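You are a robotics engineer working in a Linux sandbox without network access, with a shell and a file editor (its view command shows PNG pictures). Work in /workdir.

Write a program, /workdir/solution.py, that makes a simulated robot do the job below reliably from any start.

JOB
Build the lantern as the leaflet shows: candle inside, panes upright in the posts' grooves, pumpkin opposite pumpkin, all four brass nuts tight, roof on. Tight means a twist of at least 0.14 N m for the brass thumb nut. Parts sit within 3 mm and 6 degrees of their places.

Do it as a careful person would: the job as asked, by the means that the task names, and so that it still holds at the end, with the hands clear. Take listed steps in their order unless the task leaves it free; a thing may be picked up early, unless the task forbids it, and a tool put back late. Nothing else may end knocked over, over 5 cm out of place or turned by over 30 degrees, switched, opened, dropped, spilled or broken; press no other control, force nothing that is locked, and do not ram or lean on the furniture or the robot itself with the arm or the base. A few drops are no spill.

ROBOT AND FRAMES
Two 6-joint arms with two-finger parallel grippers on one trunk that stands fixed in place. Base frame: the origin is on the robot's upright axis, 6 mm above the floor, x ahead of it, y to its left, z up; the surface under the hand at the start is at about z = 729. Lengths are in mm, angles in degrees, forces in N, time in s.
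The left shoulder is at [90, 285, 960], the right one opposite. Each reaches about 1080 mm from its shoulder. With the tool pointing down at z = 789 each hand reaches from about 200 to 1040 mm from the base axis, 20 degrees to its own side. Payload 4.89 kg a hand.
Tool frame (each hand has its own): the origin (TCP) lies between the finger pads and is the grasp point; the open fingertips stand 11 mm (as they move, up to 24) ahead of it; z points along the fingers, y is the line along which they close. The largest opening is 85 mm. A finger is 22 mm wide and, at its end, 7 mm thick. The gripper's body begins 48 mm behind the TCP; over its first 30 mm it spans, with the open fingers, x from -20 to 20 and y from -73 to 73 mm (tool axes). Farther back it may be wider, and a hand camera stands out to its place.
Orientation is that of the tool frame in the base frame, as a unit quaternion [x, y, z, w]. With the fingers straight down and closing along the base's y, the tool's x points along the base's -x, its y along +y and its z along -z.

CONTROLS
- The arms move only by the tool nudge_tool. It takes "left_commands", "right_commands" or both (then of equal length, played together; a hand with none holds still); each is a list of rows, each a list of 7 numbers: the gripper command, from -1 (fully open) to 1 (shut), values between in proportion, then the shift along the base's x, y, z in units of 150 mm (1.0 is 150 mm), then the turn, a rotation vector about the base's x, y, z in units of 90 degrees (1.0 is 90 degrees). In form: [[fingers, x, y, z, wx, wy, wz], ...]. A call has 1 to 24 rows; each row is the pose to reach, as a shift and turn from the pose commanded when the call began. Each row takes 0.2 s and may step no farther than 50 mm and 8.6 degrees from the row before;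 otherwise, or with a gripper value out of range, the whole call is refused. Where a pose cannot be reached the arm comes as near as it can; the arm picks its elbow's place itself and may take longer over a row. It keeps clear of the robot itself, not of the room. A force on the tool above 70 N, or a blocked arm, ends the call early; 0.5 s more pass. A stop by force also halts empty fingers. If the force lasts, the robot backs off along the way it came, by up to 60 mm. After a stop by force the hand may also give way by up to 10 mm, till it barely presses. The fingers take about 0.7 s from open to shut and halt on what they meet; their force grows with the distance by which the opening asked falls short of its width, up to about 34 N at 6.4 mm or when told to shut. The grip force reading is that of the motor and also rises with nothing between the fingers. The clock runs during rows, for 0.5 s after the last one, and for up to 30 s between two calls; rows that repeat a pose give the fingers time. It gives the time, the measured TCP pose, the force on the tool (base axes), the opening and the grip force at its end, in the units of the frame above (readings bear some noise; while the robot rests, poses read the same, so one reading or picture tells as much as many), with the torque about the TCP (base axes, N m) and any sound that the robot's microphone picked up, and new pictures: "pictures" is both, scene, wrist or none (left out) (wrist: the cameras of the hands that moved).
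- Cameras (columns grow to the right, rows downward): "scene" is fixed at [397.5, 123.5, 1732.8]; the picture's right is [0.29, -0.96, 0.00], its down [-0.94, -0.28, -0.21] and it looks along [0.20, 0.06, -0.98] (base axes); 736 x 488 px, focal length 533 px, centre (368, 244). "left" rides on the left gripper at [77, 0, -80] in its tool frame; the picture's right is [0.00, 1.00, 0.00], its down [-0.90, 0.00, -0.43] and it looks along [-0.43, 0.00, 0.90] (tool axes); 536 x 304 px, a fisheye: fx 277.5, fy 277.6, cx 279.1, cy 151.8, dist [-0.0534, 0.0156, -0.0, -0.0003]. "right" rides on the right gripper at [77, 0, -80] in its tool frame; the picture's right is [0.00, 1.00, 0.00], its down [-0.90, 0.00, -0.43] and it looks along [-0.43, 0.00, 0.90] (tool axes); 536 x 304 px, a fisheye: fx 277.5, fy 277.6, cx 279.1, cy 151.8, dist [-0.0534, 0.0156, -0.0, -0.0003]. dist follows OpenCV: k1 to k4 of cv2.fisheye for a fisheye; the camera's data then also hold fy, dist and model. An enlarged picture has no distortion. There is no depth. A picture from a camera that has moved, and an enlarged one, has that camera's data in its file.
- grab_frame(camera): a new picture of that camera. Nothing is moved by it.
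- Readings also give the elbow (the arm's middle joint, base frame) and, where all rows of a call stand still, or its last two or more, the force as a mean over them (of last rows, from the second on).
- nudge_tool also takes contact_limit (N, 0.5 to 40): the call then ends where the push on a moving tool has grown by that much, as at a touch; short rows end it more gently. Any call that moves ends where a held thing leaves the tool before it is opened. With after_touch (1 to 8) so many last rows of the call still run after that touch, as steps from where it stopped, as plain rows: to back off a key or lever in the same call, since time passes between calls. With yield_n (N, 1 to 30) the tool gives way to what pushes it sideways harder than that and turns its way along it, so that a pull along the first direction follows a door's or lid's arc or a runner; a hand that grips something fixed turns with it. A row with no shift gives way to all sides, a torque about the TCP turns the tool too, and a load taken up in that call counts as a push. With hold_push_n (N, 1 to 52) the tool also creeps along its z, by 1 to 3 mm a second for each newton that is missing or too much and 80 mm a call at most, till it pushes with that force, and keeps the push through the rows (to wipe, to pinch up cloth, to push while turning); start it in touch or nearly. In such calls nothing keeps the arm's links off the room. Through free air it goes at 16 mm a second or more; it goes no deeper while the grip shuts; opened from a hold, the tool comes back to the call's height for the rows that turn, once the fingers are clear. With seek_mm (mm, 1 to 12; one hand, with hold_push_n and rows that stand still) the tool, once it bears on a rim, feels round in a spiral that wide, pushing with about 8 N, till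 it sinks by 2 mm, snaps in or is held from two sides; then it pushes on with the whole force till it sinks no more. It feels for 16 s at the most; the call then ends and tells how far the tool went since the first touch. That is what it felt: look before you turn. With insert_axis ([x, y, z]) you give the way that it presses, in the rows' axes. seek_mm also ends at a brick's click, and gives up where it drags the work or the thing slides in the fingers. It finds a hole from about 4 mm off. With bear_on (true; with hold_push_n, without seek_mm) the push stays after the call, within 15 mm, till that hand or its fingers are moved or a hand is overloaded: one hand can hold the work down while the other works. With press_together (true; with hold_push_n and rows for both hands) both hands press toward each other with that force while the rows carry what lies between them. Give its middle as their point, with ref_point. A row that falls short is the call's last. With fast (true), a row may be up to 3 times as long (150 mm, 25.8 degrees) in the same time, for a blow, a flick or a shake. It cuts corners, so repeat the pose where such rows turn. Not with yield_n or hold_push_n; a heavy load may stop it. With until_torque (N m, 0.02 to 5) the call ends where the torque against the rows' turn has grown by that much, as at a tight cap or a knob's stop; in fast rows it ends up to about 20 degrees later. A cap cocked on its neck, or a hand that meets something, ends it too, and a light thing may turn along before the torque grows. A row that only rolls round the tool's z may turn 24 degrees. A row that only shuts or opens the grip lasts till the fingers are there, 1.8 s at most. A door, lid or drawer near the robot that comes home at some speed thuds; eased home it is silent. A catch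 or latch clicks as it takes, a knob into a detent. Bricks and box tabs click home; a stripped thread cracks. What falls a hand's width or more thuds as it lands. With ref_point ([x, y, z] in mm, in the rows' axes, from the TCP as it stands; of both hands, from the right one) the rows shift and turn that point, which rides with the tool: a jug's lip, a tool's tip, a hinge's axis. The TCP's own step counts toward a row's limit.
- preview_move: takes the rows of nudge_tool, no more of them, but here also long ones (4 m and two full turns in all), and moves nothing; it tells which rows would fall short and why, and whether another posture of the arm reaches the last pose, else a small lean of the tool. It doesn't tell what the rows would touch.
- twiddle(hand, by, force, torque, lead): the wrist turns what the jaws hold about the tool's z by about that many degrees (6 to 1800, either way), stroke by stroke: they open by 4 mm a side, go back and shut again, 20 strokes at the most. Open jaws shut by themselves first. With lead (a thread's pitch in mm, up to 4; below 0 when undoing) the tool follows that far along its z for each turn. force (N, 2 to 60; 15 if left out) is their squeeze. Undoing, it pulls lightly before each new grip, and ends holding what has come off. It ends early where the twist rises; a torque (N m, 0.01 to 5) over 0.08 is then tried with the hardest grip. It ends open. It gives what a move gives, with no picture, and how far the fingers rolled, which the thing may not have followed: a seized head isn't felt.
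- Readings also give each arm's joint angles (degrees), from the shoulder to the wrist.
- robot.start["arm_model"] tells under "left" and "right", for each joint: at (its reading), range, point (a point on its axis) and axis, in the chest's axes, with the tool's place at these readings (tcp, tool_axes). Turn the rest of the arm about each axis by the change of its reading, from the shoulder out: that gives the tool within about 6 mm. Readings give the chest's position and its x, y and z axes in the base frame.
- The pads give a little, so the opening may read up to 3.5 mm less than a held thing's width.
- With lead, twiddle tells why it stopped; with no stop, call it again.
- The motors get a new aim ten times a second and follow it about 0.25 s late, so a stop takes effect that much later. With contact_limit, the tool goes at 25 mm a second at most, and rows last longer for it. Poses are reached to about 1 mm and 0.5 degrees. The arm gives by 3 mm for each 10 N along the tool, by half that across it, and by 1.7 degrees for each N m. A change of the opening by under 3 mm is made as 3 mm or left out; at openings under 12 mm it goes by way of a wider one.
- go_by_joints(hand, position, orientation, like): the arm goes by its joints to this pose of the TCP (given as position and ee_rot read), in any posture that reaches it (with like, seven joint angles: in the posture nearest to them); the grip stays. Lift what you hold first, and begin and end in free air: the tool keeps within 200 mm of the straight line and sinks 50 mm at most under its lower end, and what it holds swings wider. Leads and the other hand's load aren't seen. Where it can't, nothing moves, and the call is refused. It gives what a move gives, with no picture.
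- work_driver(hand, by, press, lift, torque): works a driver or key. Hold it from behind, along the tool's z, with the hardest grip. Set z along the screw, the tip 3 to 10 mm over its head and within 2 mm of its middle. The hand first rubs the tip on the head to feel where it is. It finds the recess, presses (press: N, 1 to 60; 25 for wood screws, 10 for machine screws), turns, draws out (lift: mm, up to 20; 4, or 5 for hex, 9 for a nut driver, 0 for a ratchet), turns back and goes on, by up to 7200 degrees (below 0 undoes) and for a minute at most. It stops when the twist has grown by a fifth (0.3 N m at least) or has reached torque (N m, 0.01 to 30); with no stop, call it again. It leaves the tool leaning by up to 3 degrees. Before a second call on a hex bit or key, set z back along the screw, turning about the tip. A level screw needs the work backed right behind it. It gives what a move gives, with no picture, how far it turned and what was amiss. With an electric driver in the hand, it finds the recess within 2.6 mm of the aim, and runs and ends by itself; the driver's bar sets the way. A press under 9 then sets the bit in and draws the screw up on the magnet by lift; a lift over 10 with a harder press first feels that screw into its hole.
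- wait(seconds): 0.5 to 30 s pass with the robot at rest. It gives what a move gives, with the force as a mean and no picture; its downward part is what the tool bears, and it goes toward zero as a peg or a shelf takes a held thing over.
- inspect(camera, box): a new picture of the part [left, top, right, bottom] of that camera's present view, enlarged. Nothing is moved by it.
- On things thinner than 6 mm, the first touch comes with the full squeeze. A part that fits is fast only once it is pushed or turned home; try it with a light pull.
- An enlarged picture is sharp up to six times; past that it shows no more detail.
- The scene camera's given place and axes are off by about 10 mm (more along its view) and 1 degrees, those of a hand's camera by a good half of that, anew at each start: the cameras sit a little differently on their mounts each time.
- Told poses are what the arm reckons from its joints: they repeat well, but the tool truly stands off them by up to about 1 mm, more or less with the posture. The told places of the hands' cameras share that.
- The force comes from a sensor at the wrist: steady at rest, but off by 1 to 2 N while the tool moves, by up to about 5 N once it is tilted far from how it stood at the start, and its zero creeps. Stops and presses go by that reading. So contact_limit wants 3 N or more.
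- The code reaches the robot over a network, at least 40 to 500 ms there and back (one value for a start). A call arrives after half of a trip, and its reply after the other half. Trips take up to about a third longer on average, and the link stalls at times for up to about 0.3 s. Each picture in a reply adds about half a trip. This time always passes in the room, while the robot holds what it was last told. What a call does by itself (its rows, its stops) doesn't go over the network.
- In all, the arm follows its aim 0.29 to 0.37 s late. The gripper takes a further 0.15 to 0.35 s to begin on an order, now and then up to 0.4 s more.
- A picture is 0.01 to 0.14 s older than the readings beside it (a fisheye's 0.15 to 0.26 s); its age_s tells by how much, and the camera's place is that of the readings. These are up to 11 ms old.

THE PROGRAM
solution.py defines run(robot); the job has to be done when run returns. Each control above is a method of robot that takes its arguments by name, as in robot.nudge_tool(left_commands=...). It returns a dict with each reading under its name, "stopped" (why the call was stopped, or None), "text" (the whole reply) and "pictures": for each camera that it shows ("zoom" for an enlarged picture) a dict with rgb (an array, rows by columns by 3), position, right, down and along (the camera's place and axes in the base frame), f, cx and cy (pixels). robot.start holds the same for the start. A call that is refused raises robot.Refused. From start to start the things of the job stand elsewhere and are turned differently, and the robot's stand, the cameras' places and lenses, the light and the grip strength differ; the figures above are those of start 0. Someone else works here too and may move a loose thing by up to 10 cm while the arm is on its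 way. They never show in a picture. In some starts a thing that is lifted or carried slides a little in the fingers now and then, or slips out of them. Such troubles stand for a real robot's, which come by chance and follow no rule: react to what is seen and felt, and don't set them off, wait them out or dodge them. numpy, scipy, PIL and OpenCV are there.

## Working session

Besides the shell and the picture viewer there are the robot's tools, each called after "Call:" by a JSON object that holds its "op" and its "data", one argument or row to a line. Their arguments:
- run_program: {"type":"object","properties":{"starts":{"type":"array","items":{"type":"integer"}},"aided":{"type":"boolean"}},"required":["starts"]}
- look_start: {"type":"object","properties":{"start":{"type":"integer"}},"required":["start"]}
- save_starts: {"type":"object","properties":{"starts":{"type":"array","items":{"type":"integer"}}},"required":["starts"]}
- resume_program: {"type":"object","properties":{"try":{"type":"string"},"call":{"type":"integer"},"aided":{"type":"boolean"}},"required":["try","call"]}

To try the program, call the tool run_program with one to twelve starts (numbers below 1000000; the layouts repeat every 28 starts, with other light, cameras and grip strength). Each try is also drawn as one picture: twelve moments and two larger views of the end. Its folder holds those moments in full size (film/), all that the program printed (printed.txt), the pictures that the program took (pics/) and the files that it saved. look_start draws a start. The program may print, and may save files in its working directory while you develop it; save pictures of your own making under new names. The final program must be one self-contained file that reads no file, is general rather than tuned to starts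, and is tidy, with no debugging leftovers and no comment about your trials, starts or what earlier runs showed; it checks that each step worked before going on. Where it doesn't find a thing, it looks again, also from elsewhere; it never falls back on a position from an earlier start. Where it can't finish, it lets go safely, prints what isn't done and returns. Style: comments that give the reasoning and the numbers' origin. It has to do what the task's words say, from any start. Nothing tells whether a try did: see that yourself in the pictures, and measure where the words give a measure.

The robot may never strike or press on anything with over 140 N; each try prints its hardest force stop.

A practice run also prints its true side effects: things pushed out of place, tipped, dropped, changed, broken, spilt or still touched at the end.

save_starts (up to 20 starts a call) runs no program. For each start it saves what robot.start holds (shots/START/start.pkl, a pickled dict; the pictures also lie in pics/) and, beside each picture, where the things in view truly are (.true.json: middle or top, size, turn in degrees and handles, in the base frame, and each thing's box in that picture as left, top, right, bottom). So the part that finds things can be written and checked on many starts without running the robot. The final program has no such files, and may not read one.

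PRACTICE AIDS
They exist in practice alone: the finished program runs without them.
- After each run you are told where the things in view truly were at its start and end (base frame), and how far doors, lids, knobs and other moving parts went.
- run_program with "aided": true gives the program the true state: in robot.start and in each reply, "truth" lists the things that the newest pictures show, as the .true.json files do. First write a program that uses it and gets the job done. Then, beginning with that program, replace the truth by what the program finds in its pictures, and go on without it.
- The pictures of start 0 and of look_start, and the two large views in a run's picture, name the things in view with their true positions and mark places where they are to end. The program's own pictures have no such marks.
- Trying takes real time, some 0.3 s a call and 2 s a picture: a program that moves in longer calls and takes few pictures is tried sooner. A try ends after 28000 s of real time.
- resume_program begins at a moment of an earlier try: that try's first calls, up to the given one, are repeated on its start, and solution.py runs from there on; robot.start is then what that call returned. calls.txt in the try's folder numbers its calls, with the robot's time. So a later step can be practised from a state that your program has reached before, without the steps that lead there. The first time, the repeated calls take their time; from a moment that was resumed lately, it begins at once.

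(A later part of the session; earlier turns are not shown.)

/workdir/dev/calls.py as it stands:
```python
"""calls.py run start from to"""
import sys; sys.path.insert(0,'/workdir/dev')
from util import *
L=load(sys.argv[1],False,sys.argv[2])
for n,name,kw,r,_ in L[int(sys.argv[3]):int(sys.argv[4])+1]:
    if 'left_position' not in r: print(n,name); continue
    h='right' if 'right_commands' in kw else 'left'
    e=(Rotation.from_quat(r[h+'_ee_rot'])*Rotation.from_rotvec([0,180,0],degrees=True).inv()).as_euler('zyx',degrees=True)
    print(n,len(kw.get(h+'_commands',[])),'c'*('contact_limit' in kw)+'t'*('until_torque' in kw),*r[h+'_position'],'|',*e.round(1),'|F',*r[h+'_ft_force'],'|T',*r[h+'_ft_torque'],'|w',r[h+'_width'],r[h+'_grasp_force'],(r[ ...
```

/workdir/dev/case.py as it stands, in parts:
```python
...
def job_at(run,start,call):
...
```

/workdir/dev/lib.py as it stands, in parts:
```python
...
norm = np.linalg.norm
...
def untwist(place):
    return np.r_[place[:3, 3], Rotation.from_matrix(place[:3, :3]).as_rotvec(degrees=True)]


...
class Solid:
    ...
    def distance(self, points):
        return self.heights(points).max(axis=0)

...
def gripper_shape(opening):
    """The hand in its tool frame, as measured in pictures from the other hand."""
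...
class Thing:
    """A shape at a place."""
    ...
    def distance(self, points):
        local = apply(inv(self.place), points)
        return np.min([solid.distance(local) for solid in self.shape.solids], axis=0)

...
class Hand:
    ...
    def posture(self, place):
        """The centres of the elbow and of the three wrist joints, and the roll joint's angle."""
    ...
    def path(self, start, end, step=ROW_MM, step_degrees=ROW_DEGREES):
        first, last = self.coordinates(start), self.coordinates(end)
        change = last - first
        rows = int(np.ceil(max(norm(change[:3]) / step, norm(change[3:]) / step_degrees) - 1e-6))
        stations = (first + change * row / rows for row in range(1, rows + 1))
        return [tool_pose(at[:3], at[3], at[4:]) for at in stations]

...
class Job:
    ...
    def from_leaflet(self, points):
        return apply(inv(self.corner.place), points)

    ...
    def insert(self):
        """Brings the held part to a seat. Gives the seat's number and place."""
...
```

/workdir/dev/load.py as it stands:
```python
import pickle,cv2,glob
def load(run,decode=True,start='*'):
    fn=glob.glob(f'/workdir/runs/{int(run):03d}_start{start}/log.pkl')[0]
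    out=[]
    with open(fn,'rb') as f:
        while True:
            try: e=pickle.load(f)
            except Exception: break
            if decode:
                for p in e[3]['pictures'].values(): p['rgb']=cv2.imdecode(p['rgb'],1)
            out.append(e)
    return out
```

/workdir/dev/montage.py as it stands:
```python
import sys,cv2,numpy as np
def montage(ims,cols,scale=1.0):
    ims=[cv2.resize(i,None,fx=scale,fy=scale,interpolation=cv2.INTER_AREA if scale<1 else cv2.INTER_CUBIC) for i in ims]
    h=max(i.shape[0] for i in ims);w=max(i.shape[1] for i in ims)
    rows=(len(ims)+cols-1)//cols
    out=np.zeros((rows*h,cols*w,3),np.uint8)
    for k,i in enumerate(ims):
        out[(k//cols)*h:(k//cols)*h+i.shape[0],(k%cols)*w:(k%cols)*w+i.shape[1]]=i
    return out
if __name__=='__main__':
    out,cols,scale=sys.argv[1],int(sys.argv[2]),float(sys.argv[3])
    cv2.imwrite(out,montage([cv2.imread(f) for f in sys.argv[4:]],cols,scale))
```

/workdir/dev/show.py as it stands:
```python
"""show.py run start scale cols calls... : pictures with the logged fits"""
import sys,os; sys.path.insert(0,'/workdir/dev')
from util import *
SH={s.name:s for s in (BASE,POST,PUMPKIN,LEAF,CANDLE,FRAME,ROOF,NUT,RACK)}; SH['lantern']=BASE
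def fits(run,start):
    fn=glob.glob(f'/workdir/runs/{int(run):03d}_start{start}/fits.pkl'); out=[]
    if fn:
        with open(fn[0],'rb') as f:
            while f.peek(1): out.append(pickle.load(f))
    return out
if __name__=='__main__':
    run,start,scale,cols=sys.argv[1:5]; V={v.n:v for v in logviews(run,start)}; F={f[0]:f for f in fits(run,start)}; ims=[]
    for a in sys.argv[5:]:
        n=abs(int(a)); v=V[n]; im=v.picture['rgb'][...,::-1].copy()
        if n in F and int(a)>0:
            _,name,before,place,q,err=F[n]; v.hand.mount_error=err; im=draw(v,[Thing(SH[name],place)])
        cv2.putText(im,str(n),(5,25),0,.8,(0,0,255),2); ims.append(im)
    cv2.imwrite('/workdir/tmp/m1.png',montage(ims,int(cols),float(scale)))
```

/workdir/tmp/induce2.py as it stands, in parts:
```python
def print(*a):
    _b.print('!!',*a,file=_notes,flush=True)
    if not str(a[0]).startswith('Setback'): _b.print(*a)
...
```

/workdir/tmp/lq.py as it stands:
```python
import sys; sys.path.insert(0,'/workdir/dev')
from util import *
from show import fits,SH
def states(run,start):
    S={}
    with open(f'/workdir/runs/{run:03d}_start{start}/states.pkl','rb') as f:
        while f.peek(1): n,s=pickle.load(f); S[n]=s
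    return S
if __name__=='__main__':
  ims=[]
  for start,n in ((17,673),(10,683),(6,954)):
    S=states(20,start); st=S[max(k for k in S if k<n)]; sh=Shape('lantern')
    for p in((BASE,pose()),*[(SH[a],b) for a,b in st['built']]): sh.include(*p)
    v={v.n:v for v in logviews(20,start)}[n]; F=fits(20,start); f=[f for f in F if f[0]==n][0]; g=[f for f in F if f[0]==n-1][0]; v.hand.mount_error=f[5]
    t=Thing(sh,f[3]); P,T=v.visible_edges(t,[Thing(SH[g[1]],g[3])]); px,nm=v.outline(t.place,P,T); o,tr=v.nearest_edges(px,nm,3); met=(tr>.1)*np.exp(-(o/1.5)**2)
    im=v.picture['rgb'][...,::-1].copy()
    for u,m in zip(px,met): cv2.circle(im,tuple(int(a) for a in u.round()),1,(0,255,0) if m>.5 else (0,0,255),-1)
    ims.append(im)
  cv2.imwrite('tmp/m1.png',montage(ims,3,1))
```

View /workdir/tmp/m2.png

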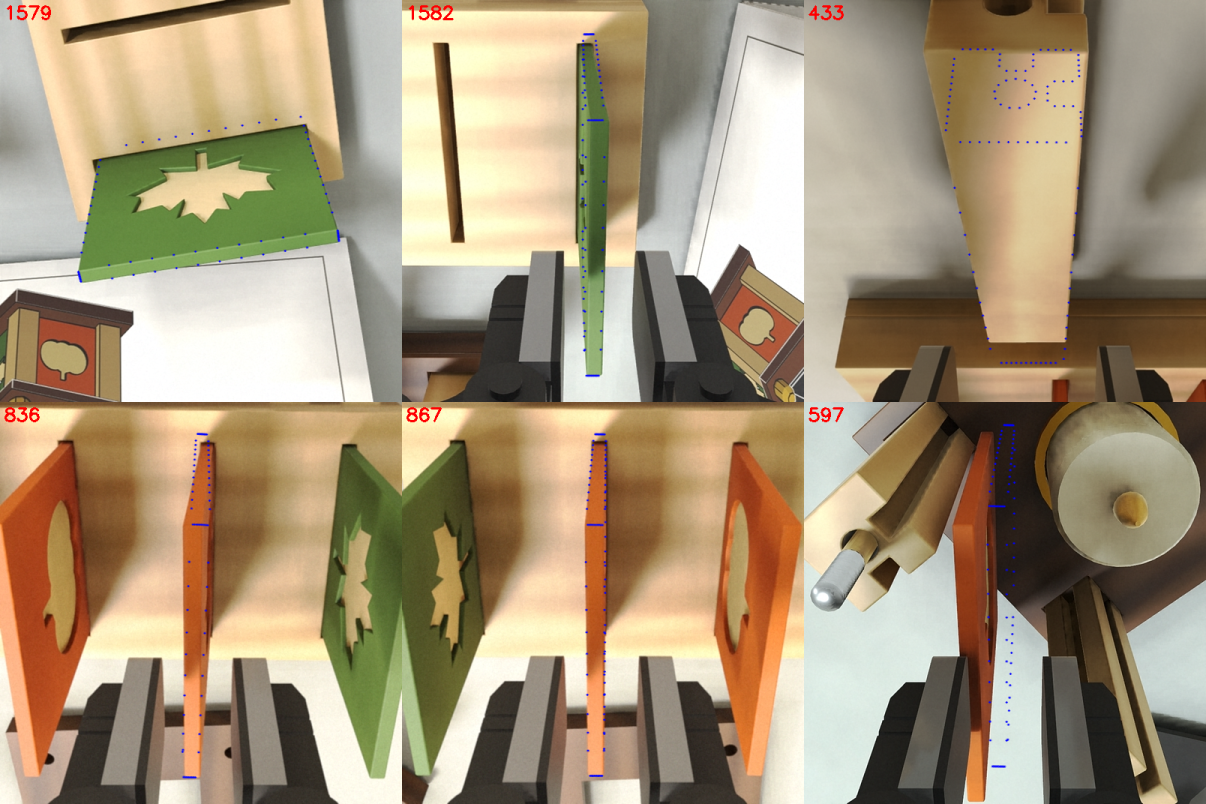

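```bash
cd /workdir && for a in "68 447 533" "69 213 261" "71 1242 1286" "72 1347 1405" "72 1452 1527"; do set -- $a; n=$(awk -v a=$2 -v b=$3 '$1+0>=a && $1+0<=b {n=$1} /fell short/ && n {print n; exit}' runs/025_start$1/notes.txt); echo "== $1 $n"; python3 dev/calls.py 25 $1 $((n+1)) $((n+4)) j | cut -c1-190; done; echo; python3 dev/calls.py 25 70 174 177 j | cut -c1-200;  grep -h "again\|cost" runs/025_start70/notes.txt | awk '$1>170 && $1<215' | cut -c1-160
```

```text
== 68 467
468 11  474.9 524.0 886.5 | -0.3 -44.8 -0.4 |F -0.5 -1.5 -1.3 |T 0.18 -0.19 0.17 |w 20.0 41.6  -53.5 4.4 0.0 159.2 193.9 55.4 -43.9
469 15  415.4 320.0 915.2 | 30.8 42.5 -22.0 |F -2.3 3.8 0.4 |T -0.35 -0.21 0.48 |w 20.0 41.9  -11.3 14.7 0.0 109.1 77.4 82.0 7.4
470 inspect
471 11  415.1 319.9 768.9 | 30.6 42.5 -21.9 |F -1.7 3.7 0.8 |T -0.33 -0.18 0.45 |w 20.0 41.6  -11.3 29.6 0.0 115.7 99.1 82.0 7.4
== 69 228
229 11  410.3 474.0 851.4 | 0.3 -24.1 -0.3 |F 0.3 0.4 -0.4 |T -0.02 0.0 -0.03 |w 37.3 21.8  -43.7 -10.5 0.0 159.6 167.0 73.4 -40.8
230 24  693.6 45.7 912.4 | -131.0 -42.3 37.5 |F -0.3 1.3 -2.0 |T 0.04 -0.25 -0.15 |w 37.3 21.8  34.3 42.0 0.0 90.8 159.9 138.6 -124.1
231 inspect
232 11  693.2 46.0 766.8 | -131.0 -42.3 37.5 |F 0.2 0.7 -2.5 |T 0.14 -0.25 -0.04 |w 37.3 22.3  34.3 57.0 0.0 89.6 173.8 138.6 -124.0
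== 71 1254
1255 11  474.3 501.4 911.7 | -0.1 -45.0 -0.1 |F 1.4 0.6 0.2 |T -0.02 0.15 -0.03 |w 68.5 22.3  -50.1 -4.4 0.0 159.2 187.6 57.1 -40.3
1256 16  534.9 502.4 911.3 | 0.7 45.2 -0.4 |F -0.5 0.5 -0.4 |T -0.04 -0.09 0.07 |w 68.5 22.7  -19.2 30.4 0.0 86.2 73.0 103.2 -13.5
1257 inspect
1258 11  535.0 502.2 776.2 | 0.7 45.0 -0.4 |F -0.5 0.6 -0.3 |T -0.03 -0.14 0.09 |w 68.5 22.5  -19.2 40.7 0.0 92.0 89.2 103.2 -13.5
== 72 1365
1366 11  447.8 465.7 865.3 | -0.2 -32.3 -0.2 |F 0.2 0.4 -0.4 |T -0.11 0.03 0.02 |w 19.9 25.7  -40.9 -3.5 0.0 159.2 181.3 69.4 -36.2
1367 15  671.1 193.1 926.7 | -68.7 14.0 32.2 |F -0.6 -0.5 -0.6 |T 0.14 -0.05 -0.03 |w 19.9 25.8  17.5 40.9 0.0 65.8 81.6 114.8 -41.5
1368 inspect
1369 11  671.6 193.3 781.3 | -69.2 13.7 32.3 |F -0.4 -0.3 0.0 |T 0.08 -0.06 -0.02 |w 19.9 26.0  17.6 49.7 0.0 73.2 97.9 115.0 -42.0
== 72 1470
1471 11  448.8 471.9 873.1 | 0.0 -34.1 -0.0 |F 0.1 0.8 -0.6 |T -0.14 0.0 -0.03 |w 19.9 26.0  -42.9 -5.0 0.0 159.6 181.0 67.6 -37.5
1472 15  671.4 193.9 926.4 | -69.1 15.6 35.0 |F -0.6 0.3 -1.0 |T 0.09 -0.03 -0.02 |w 19.9 25.7  17.9 42.9 0.0 62.9 77.3 116.3 -39.4
1473 inspect
1474 11  671.7 194.3 781.6 | -69.3 15.3 35.2 |F -0.3 -0.4 -0.7 |T 0.16 -0.02 -0.03 |w 19.9 25.9  18.0 51.4 0.0 70.2 93.4 116.5 -39.7

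174 5  674.7 118.1 1020.9 | 0.2 0.2 -0.1 |F 0.3 0.3 0.1 |T -0.02 0.07 0.01 |w 85.1 0.1  14.8 26.2 0.0 75.2 101.3 89.9 15.0
175 grab_frame
176 5  679.3 -16.4 1020.8 | 0.2 0.2 -0.1 |F 0.0 0.5 0.3 |T -0.04 0.02 0.01 |w 85.1 0.0  24.9 37.0 0.0 58.4 95.2 89.8 25.1
177 grab_frame
182   cost 14.76 [862.69 -177.45 767.30 38.49 21.78 -27.40 0.00] [410.88 -78.69 780.01 -0.00 0.00 43.00 -0.00]
```

```bash
cd /workdir && python3 dev/calls.py 25 70 181 187 j | cut -c1-220; python3 - <<'E'
import sys; sys.path.insert(0,'dev')
from case import *
job=job_at(25,70,177); print(untwist(job.corner.place), job.from_leaflet([868,-173,756]))
L=load(25,False,70)
for n in (183,184,185):
    r=L[n][3]
    if 'right_position' not in r: continue
    h=job.right; h.reading=r; print(n,job.from_leaflet(h.posture(h.tool)[0]).round().tolist(), job.corner.distance(Thing(gripper_shape(49),h.tool).skin).min(), job.corner.distance(h.posture(h.tool)[0]))
E
python3 dev/show.py 25 70 1 2 182
```

```text
181 17  830.3 -162.0 955.8 | 0.2 0.1 0.1 |F -1.3 -0.3 -0.1 |T 0.04 -0.17 0.01 |w 85.1 0.1  9.0 47.4 0.0 50.0 97.2 89.9 8.8
182 inspect
183 11  862.1 -177.0 916.4 | 44.3 -26.6 23.7 |F -0.6 0.2 0.0 |T -0.03 -0.05 -0.02 |w 49.0 0.0  1.8 41.5 0.0 81.3 152.1 69.9 -31.4
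184 11 c 862.6 -176.7 826.1 | 44.1 -26.5 23.6 |F -0.6 0.3 0.2 |T -0.04 -0.05 -0.01 |w 49.0 0.0 row 11 (right hand): the force on the tool changed  1.9 49.1 0.0 83.1 161.4 70.0 -31.3
185 3  862.6 -176.8 826.3 | 44.1 -26.6 23.6 |F -0.7 -0.2 1.0 |T -0.02 -0.01 0.0 |w 49.0 0.0  1.9 49.0 0.0 83.1 161.5 70.0 -31.2
186 6  862.8 -177.2 936.2 | 44.1 -26.6 23.6 |F -0.5 0.8 -0.3 |T -0.08 -0.05 -0.06 |w 49.0 0.1  1.8 40.1 0.0 80.4 149.9 70.0 -31.3
187 17  359.7 -599.4 1101.2 | 0.2 -0.1 0.1 |F -0.3 -0.1 -0.6 |T 0.03 0.0 0.01 |w 85.1 0.0  -53.6 -23.5 0.0 114.5 90.9 89.9 -53.8
[809.94 258.82 736.15   0.     0.     2.  ] [  42.95 -433.58   19.85]
183 [[-491.0, -519.0, 542.0], [-162.0, -654.0, 329.0], [-162.0, -520.0, 329.0], [-75.0, -520.0, 378.0]] 96.91500740413642 [661.15 332.12 319.74 244.53]
184 [[-452.0, -519.0, 502.0], [-161.0, -654.0, 240.0], [-161.0, -520.0, 240.0], [-74.0, -520.0, 288.0]] 96.46293626638032 [621.99 331.26 303.65 243.69]
185 [[-452.0, -519.0, 502.0], [-162.0, -654.0, 239.0], [-161.0, -520.0, 239.0], [-74.0, -520.0, 288.0]] 96.44845927625977 [622.02 331.58 303.82 244.07]
```

```bash
cd /workdir && python3 - <<'E'
import cv2,numpy as np
a=[cv2.resize(cv2.imread(f'shots/{s}/pics/000_scene.png'),None,fx=.8,fy=.8,interpolation=cv2.INTER_AREA) for s in (14,16)]
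cv2.imwrite('tmp/m2.png',np.hstack(a))
E
```

```text
(no output)
```

View /workdir/tmp/m2.png

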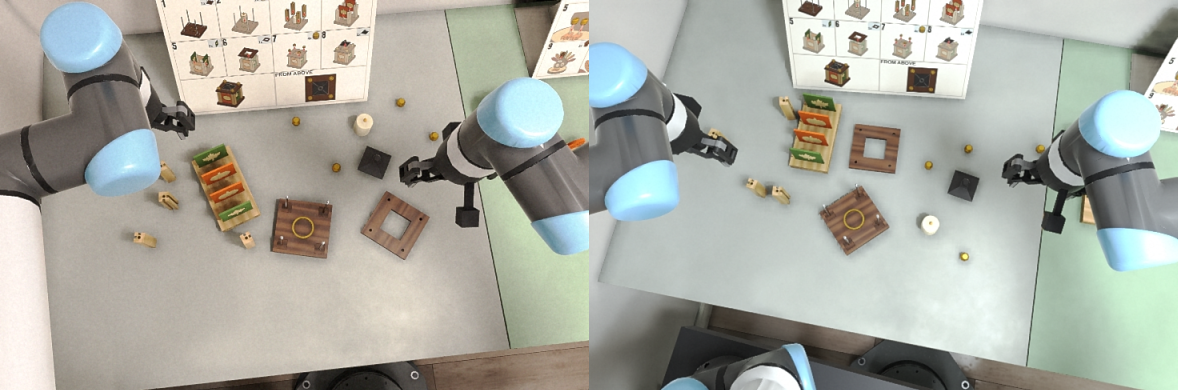

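```bash
cd /workdir && python3 dev/calls.py 25 70 115 323 | grep " c " | cut -c1-150; python3 - <<'E'
import sys; sys.path.insert(0,'dev')
from case import *
L=load(25,False,70)
print((np.array(L[184][2]['right_commands'])[:,1:4]*150).round(1)[-2:], L[184][3]['text'][-330:])
t=L[182][3]['truth']; t=t['things'] if isinstance(t,dict) else t; print([(x['name'],x['centre']) for x in t])
# false touches in all runs: approach calls that stopped
E
ls runs/025_start70/film | head -20
```

```text
144 11 c 862.3 -176.8 825.7 | 43.9 -26.5 23.1 |F -0.9 -0.2 1.2 |T -0.03 -0.01 -0.01 |w 49.0 0.0 row 11 (right hand): the force on the tool changed 
184 11 c 862.6 -176.7 826.1 | 44.1 -26.5 23.6 |F -0.6 0.3 0.2 |T -0.04 -0.05 -0.01 |w 49.0 0.0 row 11 (right hand): the force on the tool changed 
218 11 c 862.4 -176.7 825.3 | 44.1 -26.5 23.3 |F -2.1 0.1 1.1 |T -0.09 -0.09 -0.09 |w 49.0 0.0 row 11 (right hand): the force on the tool changed 
256 11 c 862.8 -177.3 825.7 | 43.9 -26.4 23.3 |F -0.9 0.2 0.0 |T 0.0 -0.11 -0.01 |w 49.0 0.1 row 11 (right hand): the force on the tool changed 
290 11 c 862.2 -177.6 825.7 | 44.2 -26.3 23.4 |F -1.2 -0.2 0.0 |T 0.03 -0.13 -0.03 |w 49.0 0.0 row 11 (right hand): the force on the tool changed 
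[[   0.     0.   -97.3]
 [   0.     0.  -107. ]] 9]
right joints allow a turn about the tool's z of: [200.0, -140.0]
chest position: [-0.1, -0.1, 960.0]
chest axes: [[1.0, 0.0, 0.0], [0.0, 1.0, 0.0], [0.0, 0.0, 1.0]]
stopped in row 11 (right hand): the force on the tool changed by as much as was asked; the commanded pose now lies on the row's line, as far along as the tool got
[('lantern base', [528.0, 209.0, 799.0]), ('grooved post', [501.0, 325.0, 782.0]), ('grooved post', [510.0, 535.0, 782.0]), ('grooved post', [654.0, 496.0, 782.0]), ('grooved post', [590.0, 488.0, 782.0]), ('pumpkin pane', [602.0, 364.0, 786.0]), ('leaf pane', [561.0, 347.0, 786.0]), ('pumpkin pane', [642.0, 381.0, 786.0]), ('leaf pane', [683.0, 399.0, 786.0]), ('battery candle', [868.0, -173.0, 756.0]), ('lantern frame', [529.0, 7.0, 742.0]), ('lantern roof', [663.0, 44.0, 758.0]), ('brass thumb nut', [774.0, 213.0, 747.0]), ('brass thumb nut', [661.0, 128.0, 747.0]), ('brass thumb nut', [812.0, -30.0, 747.0]), ('brass thumb nut', [727.0, -98.0, 747.0])]
00_0s.png
01_53s.png
02_112s.png
03_236s.png
04_379s.png
05_589s.png
06_817s.png
07_1012s.png
08_1245s.png
09_1708s.png
10_2108s.png
11_2545s.png
```

View /workdir/runs/025_start70/film/04_379s.png

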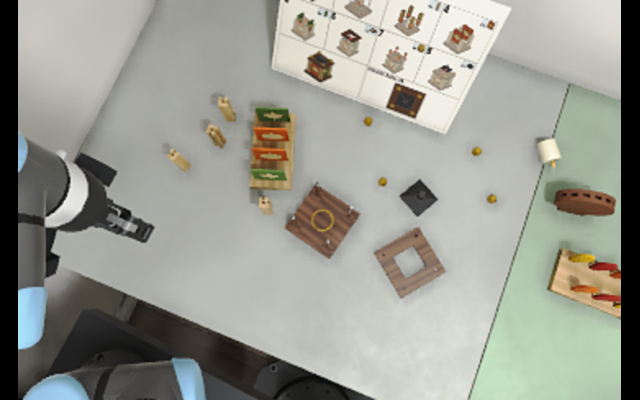

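```bash
cd /workdir && cat > tmp/slips.py <<'E'
import sys,re; sys.path.insert(0,'dev')
from util import *
for d in sorted(sum((glob.glob(f'runs/{int(r):03d}_start*') for r in sys.argv[1:]),[])):
    run,s=re.findall(r'\d+',d)
    try: L=load(int(run),False,s)
    except Exception as e: continue
    for n,name,kw,r,_ in L:
        if 'left the tool' in (r.get('stopped') or ''):
            h='right' if 'right_commands' in kw else 'left'; p=np.array(r[h+'_position']); k=n-1
            while h+'_width' not in L[k][3]: k-=1
            g=k
            while g>0 and not(h+'_commands' in L[g][2] and L[g][2][h+'_commands'][0][0]<.99): g-=1
            src=np.array(L[g][3][h+'_position'])
            print(run,s,n,'w',L[k][3][h+'_width'],'from source',round(norm((p-src)[:2])),'up',round(p[2]-src[2]),'c' if 'contact_limit' in kw else '')
E
python3 tmp/slips.py 15 16 17 18 19 20 21 22 23 24 25
```

```text
016 1 107 w 19.9 from source 1 up 96 
016 2 146 w 20.0 from source 142 up 155 
020 7 381 w 20.0 from source 0 up 154 
020 8 753 w 16.7 from source 1 up 154 
020 9 484 w 20.1 from source 0 up 154 
023 40 2329 w 19.5 from source 3 up 112 
024 61 475 w 29.6 from source 0 up 117 
024 61 585 w 19.5 from source 33 up 154 
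024 61 1139 w 19.5 from source 1 up 87 c
024 61 1396 w 19.5 from source 64 up 154 
024 62 1035 w 19.7 from source 115 up 6 
024 66 252 w 20.0 from source 180 up 155 
025 71 532 w 20.1 from source 65 up 155 
025 71 1187 w 68.5 from source 183 up 217 
025 72 1183 w 29.6 from source 1 up 107 
```

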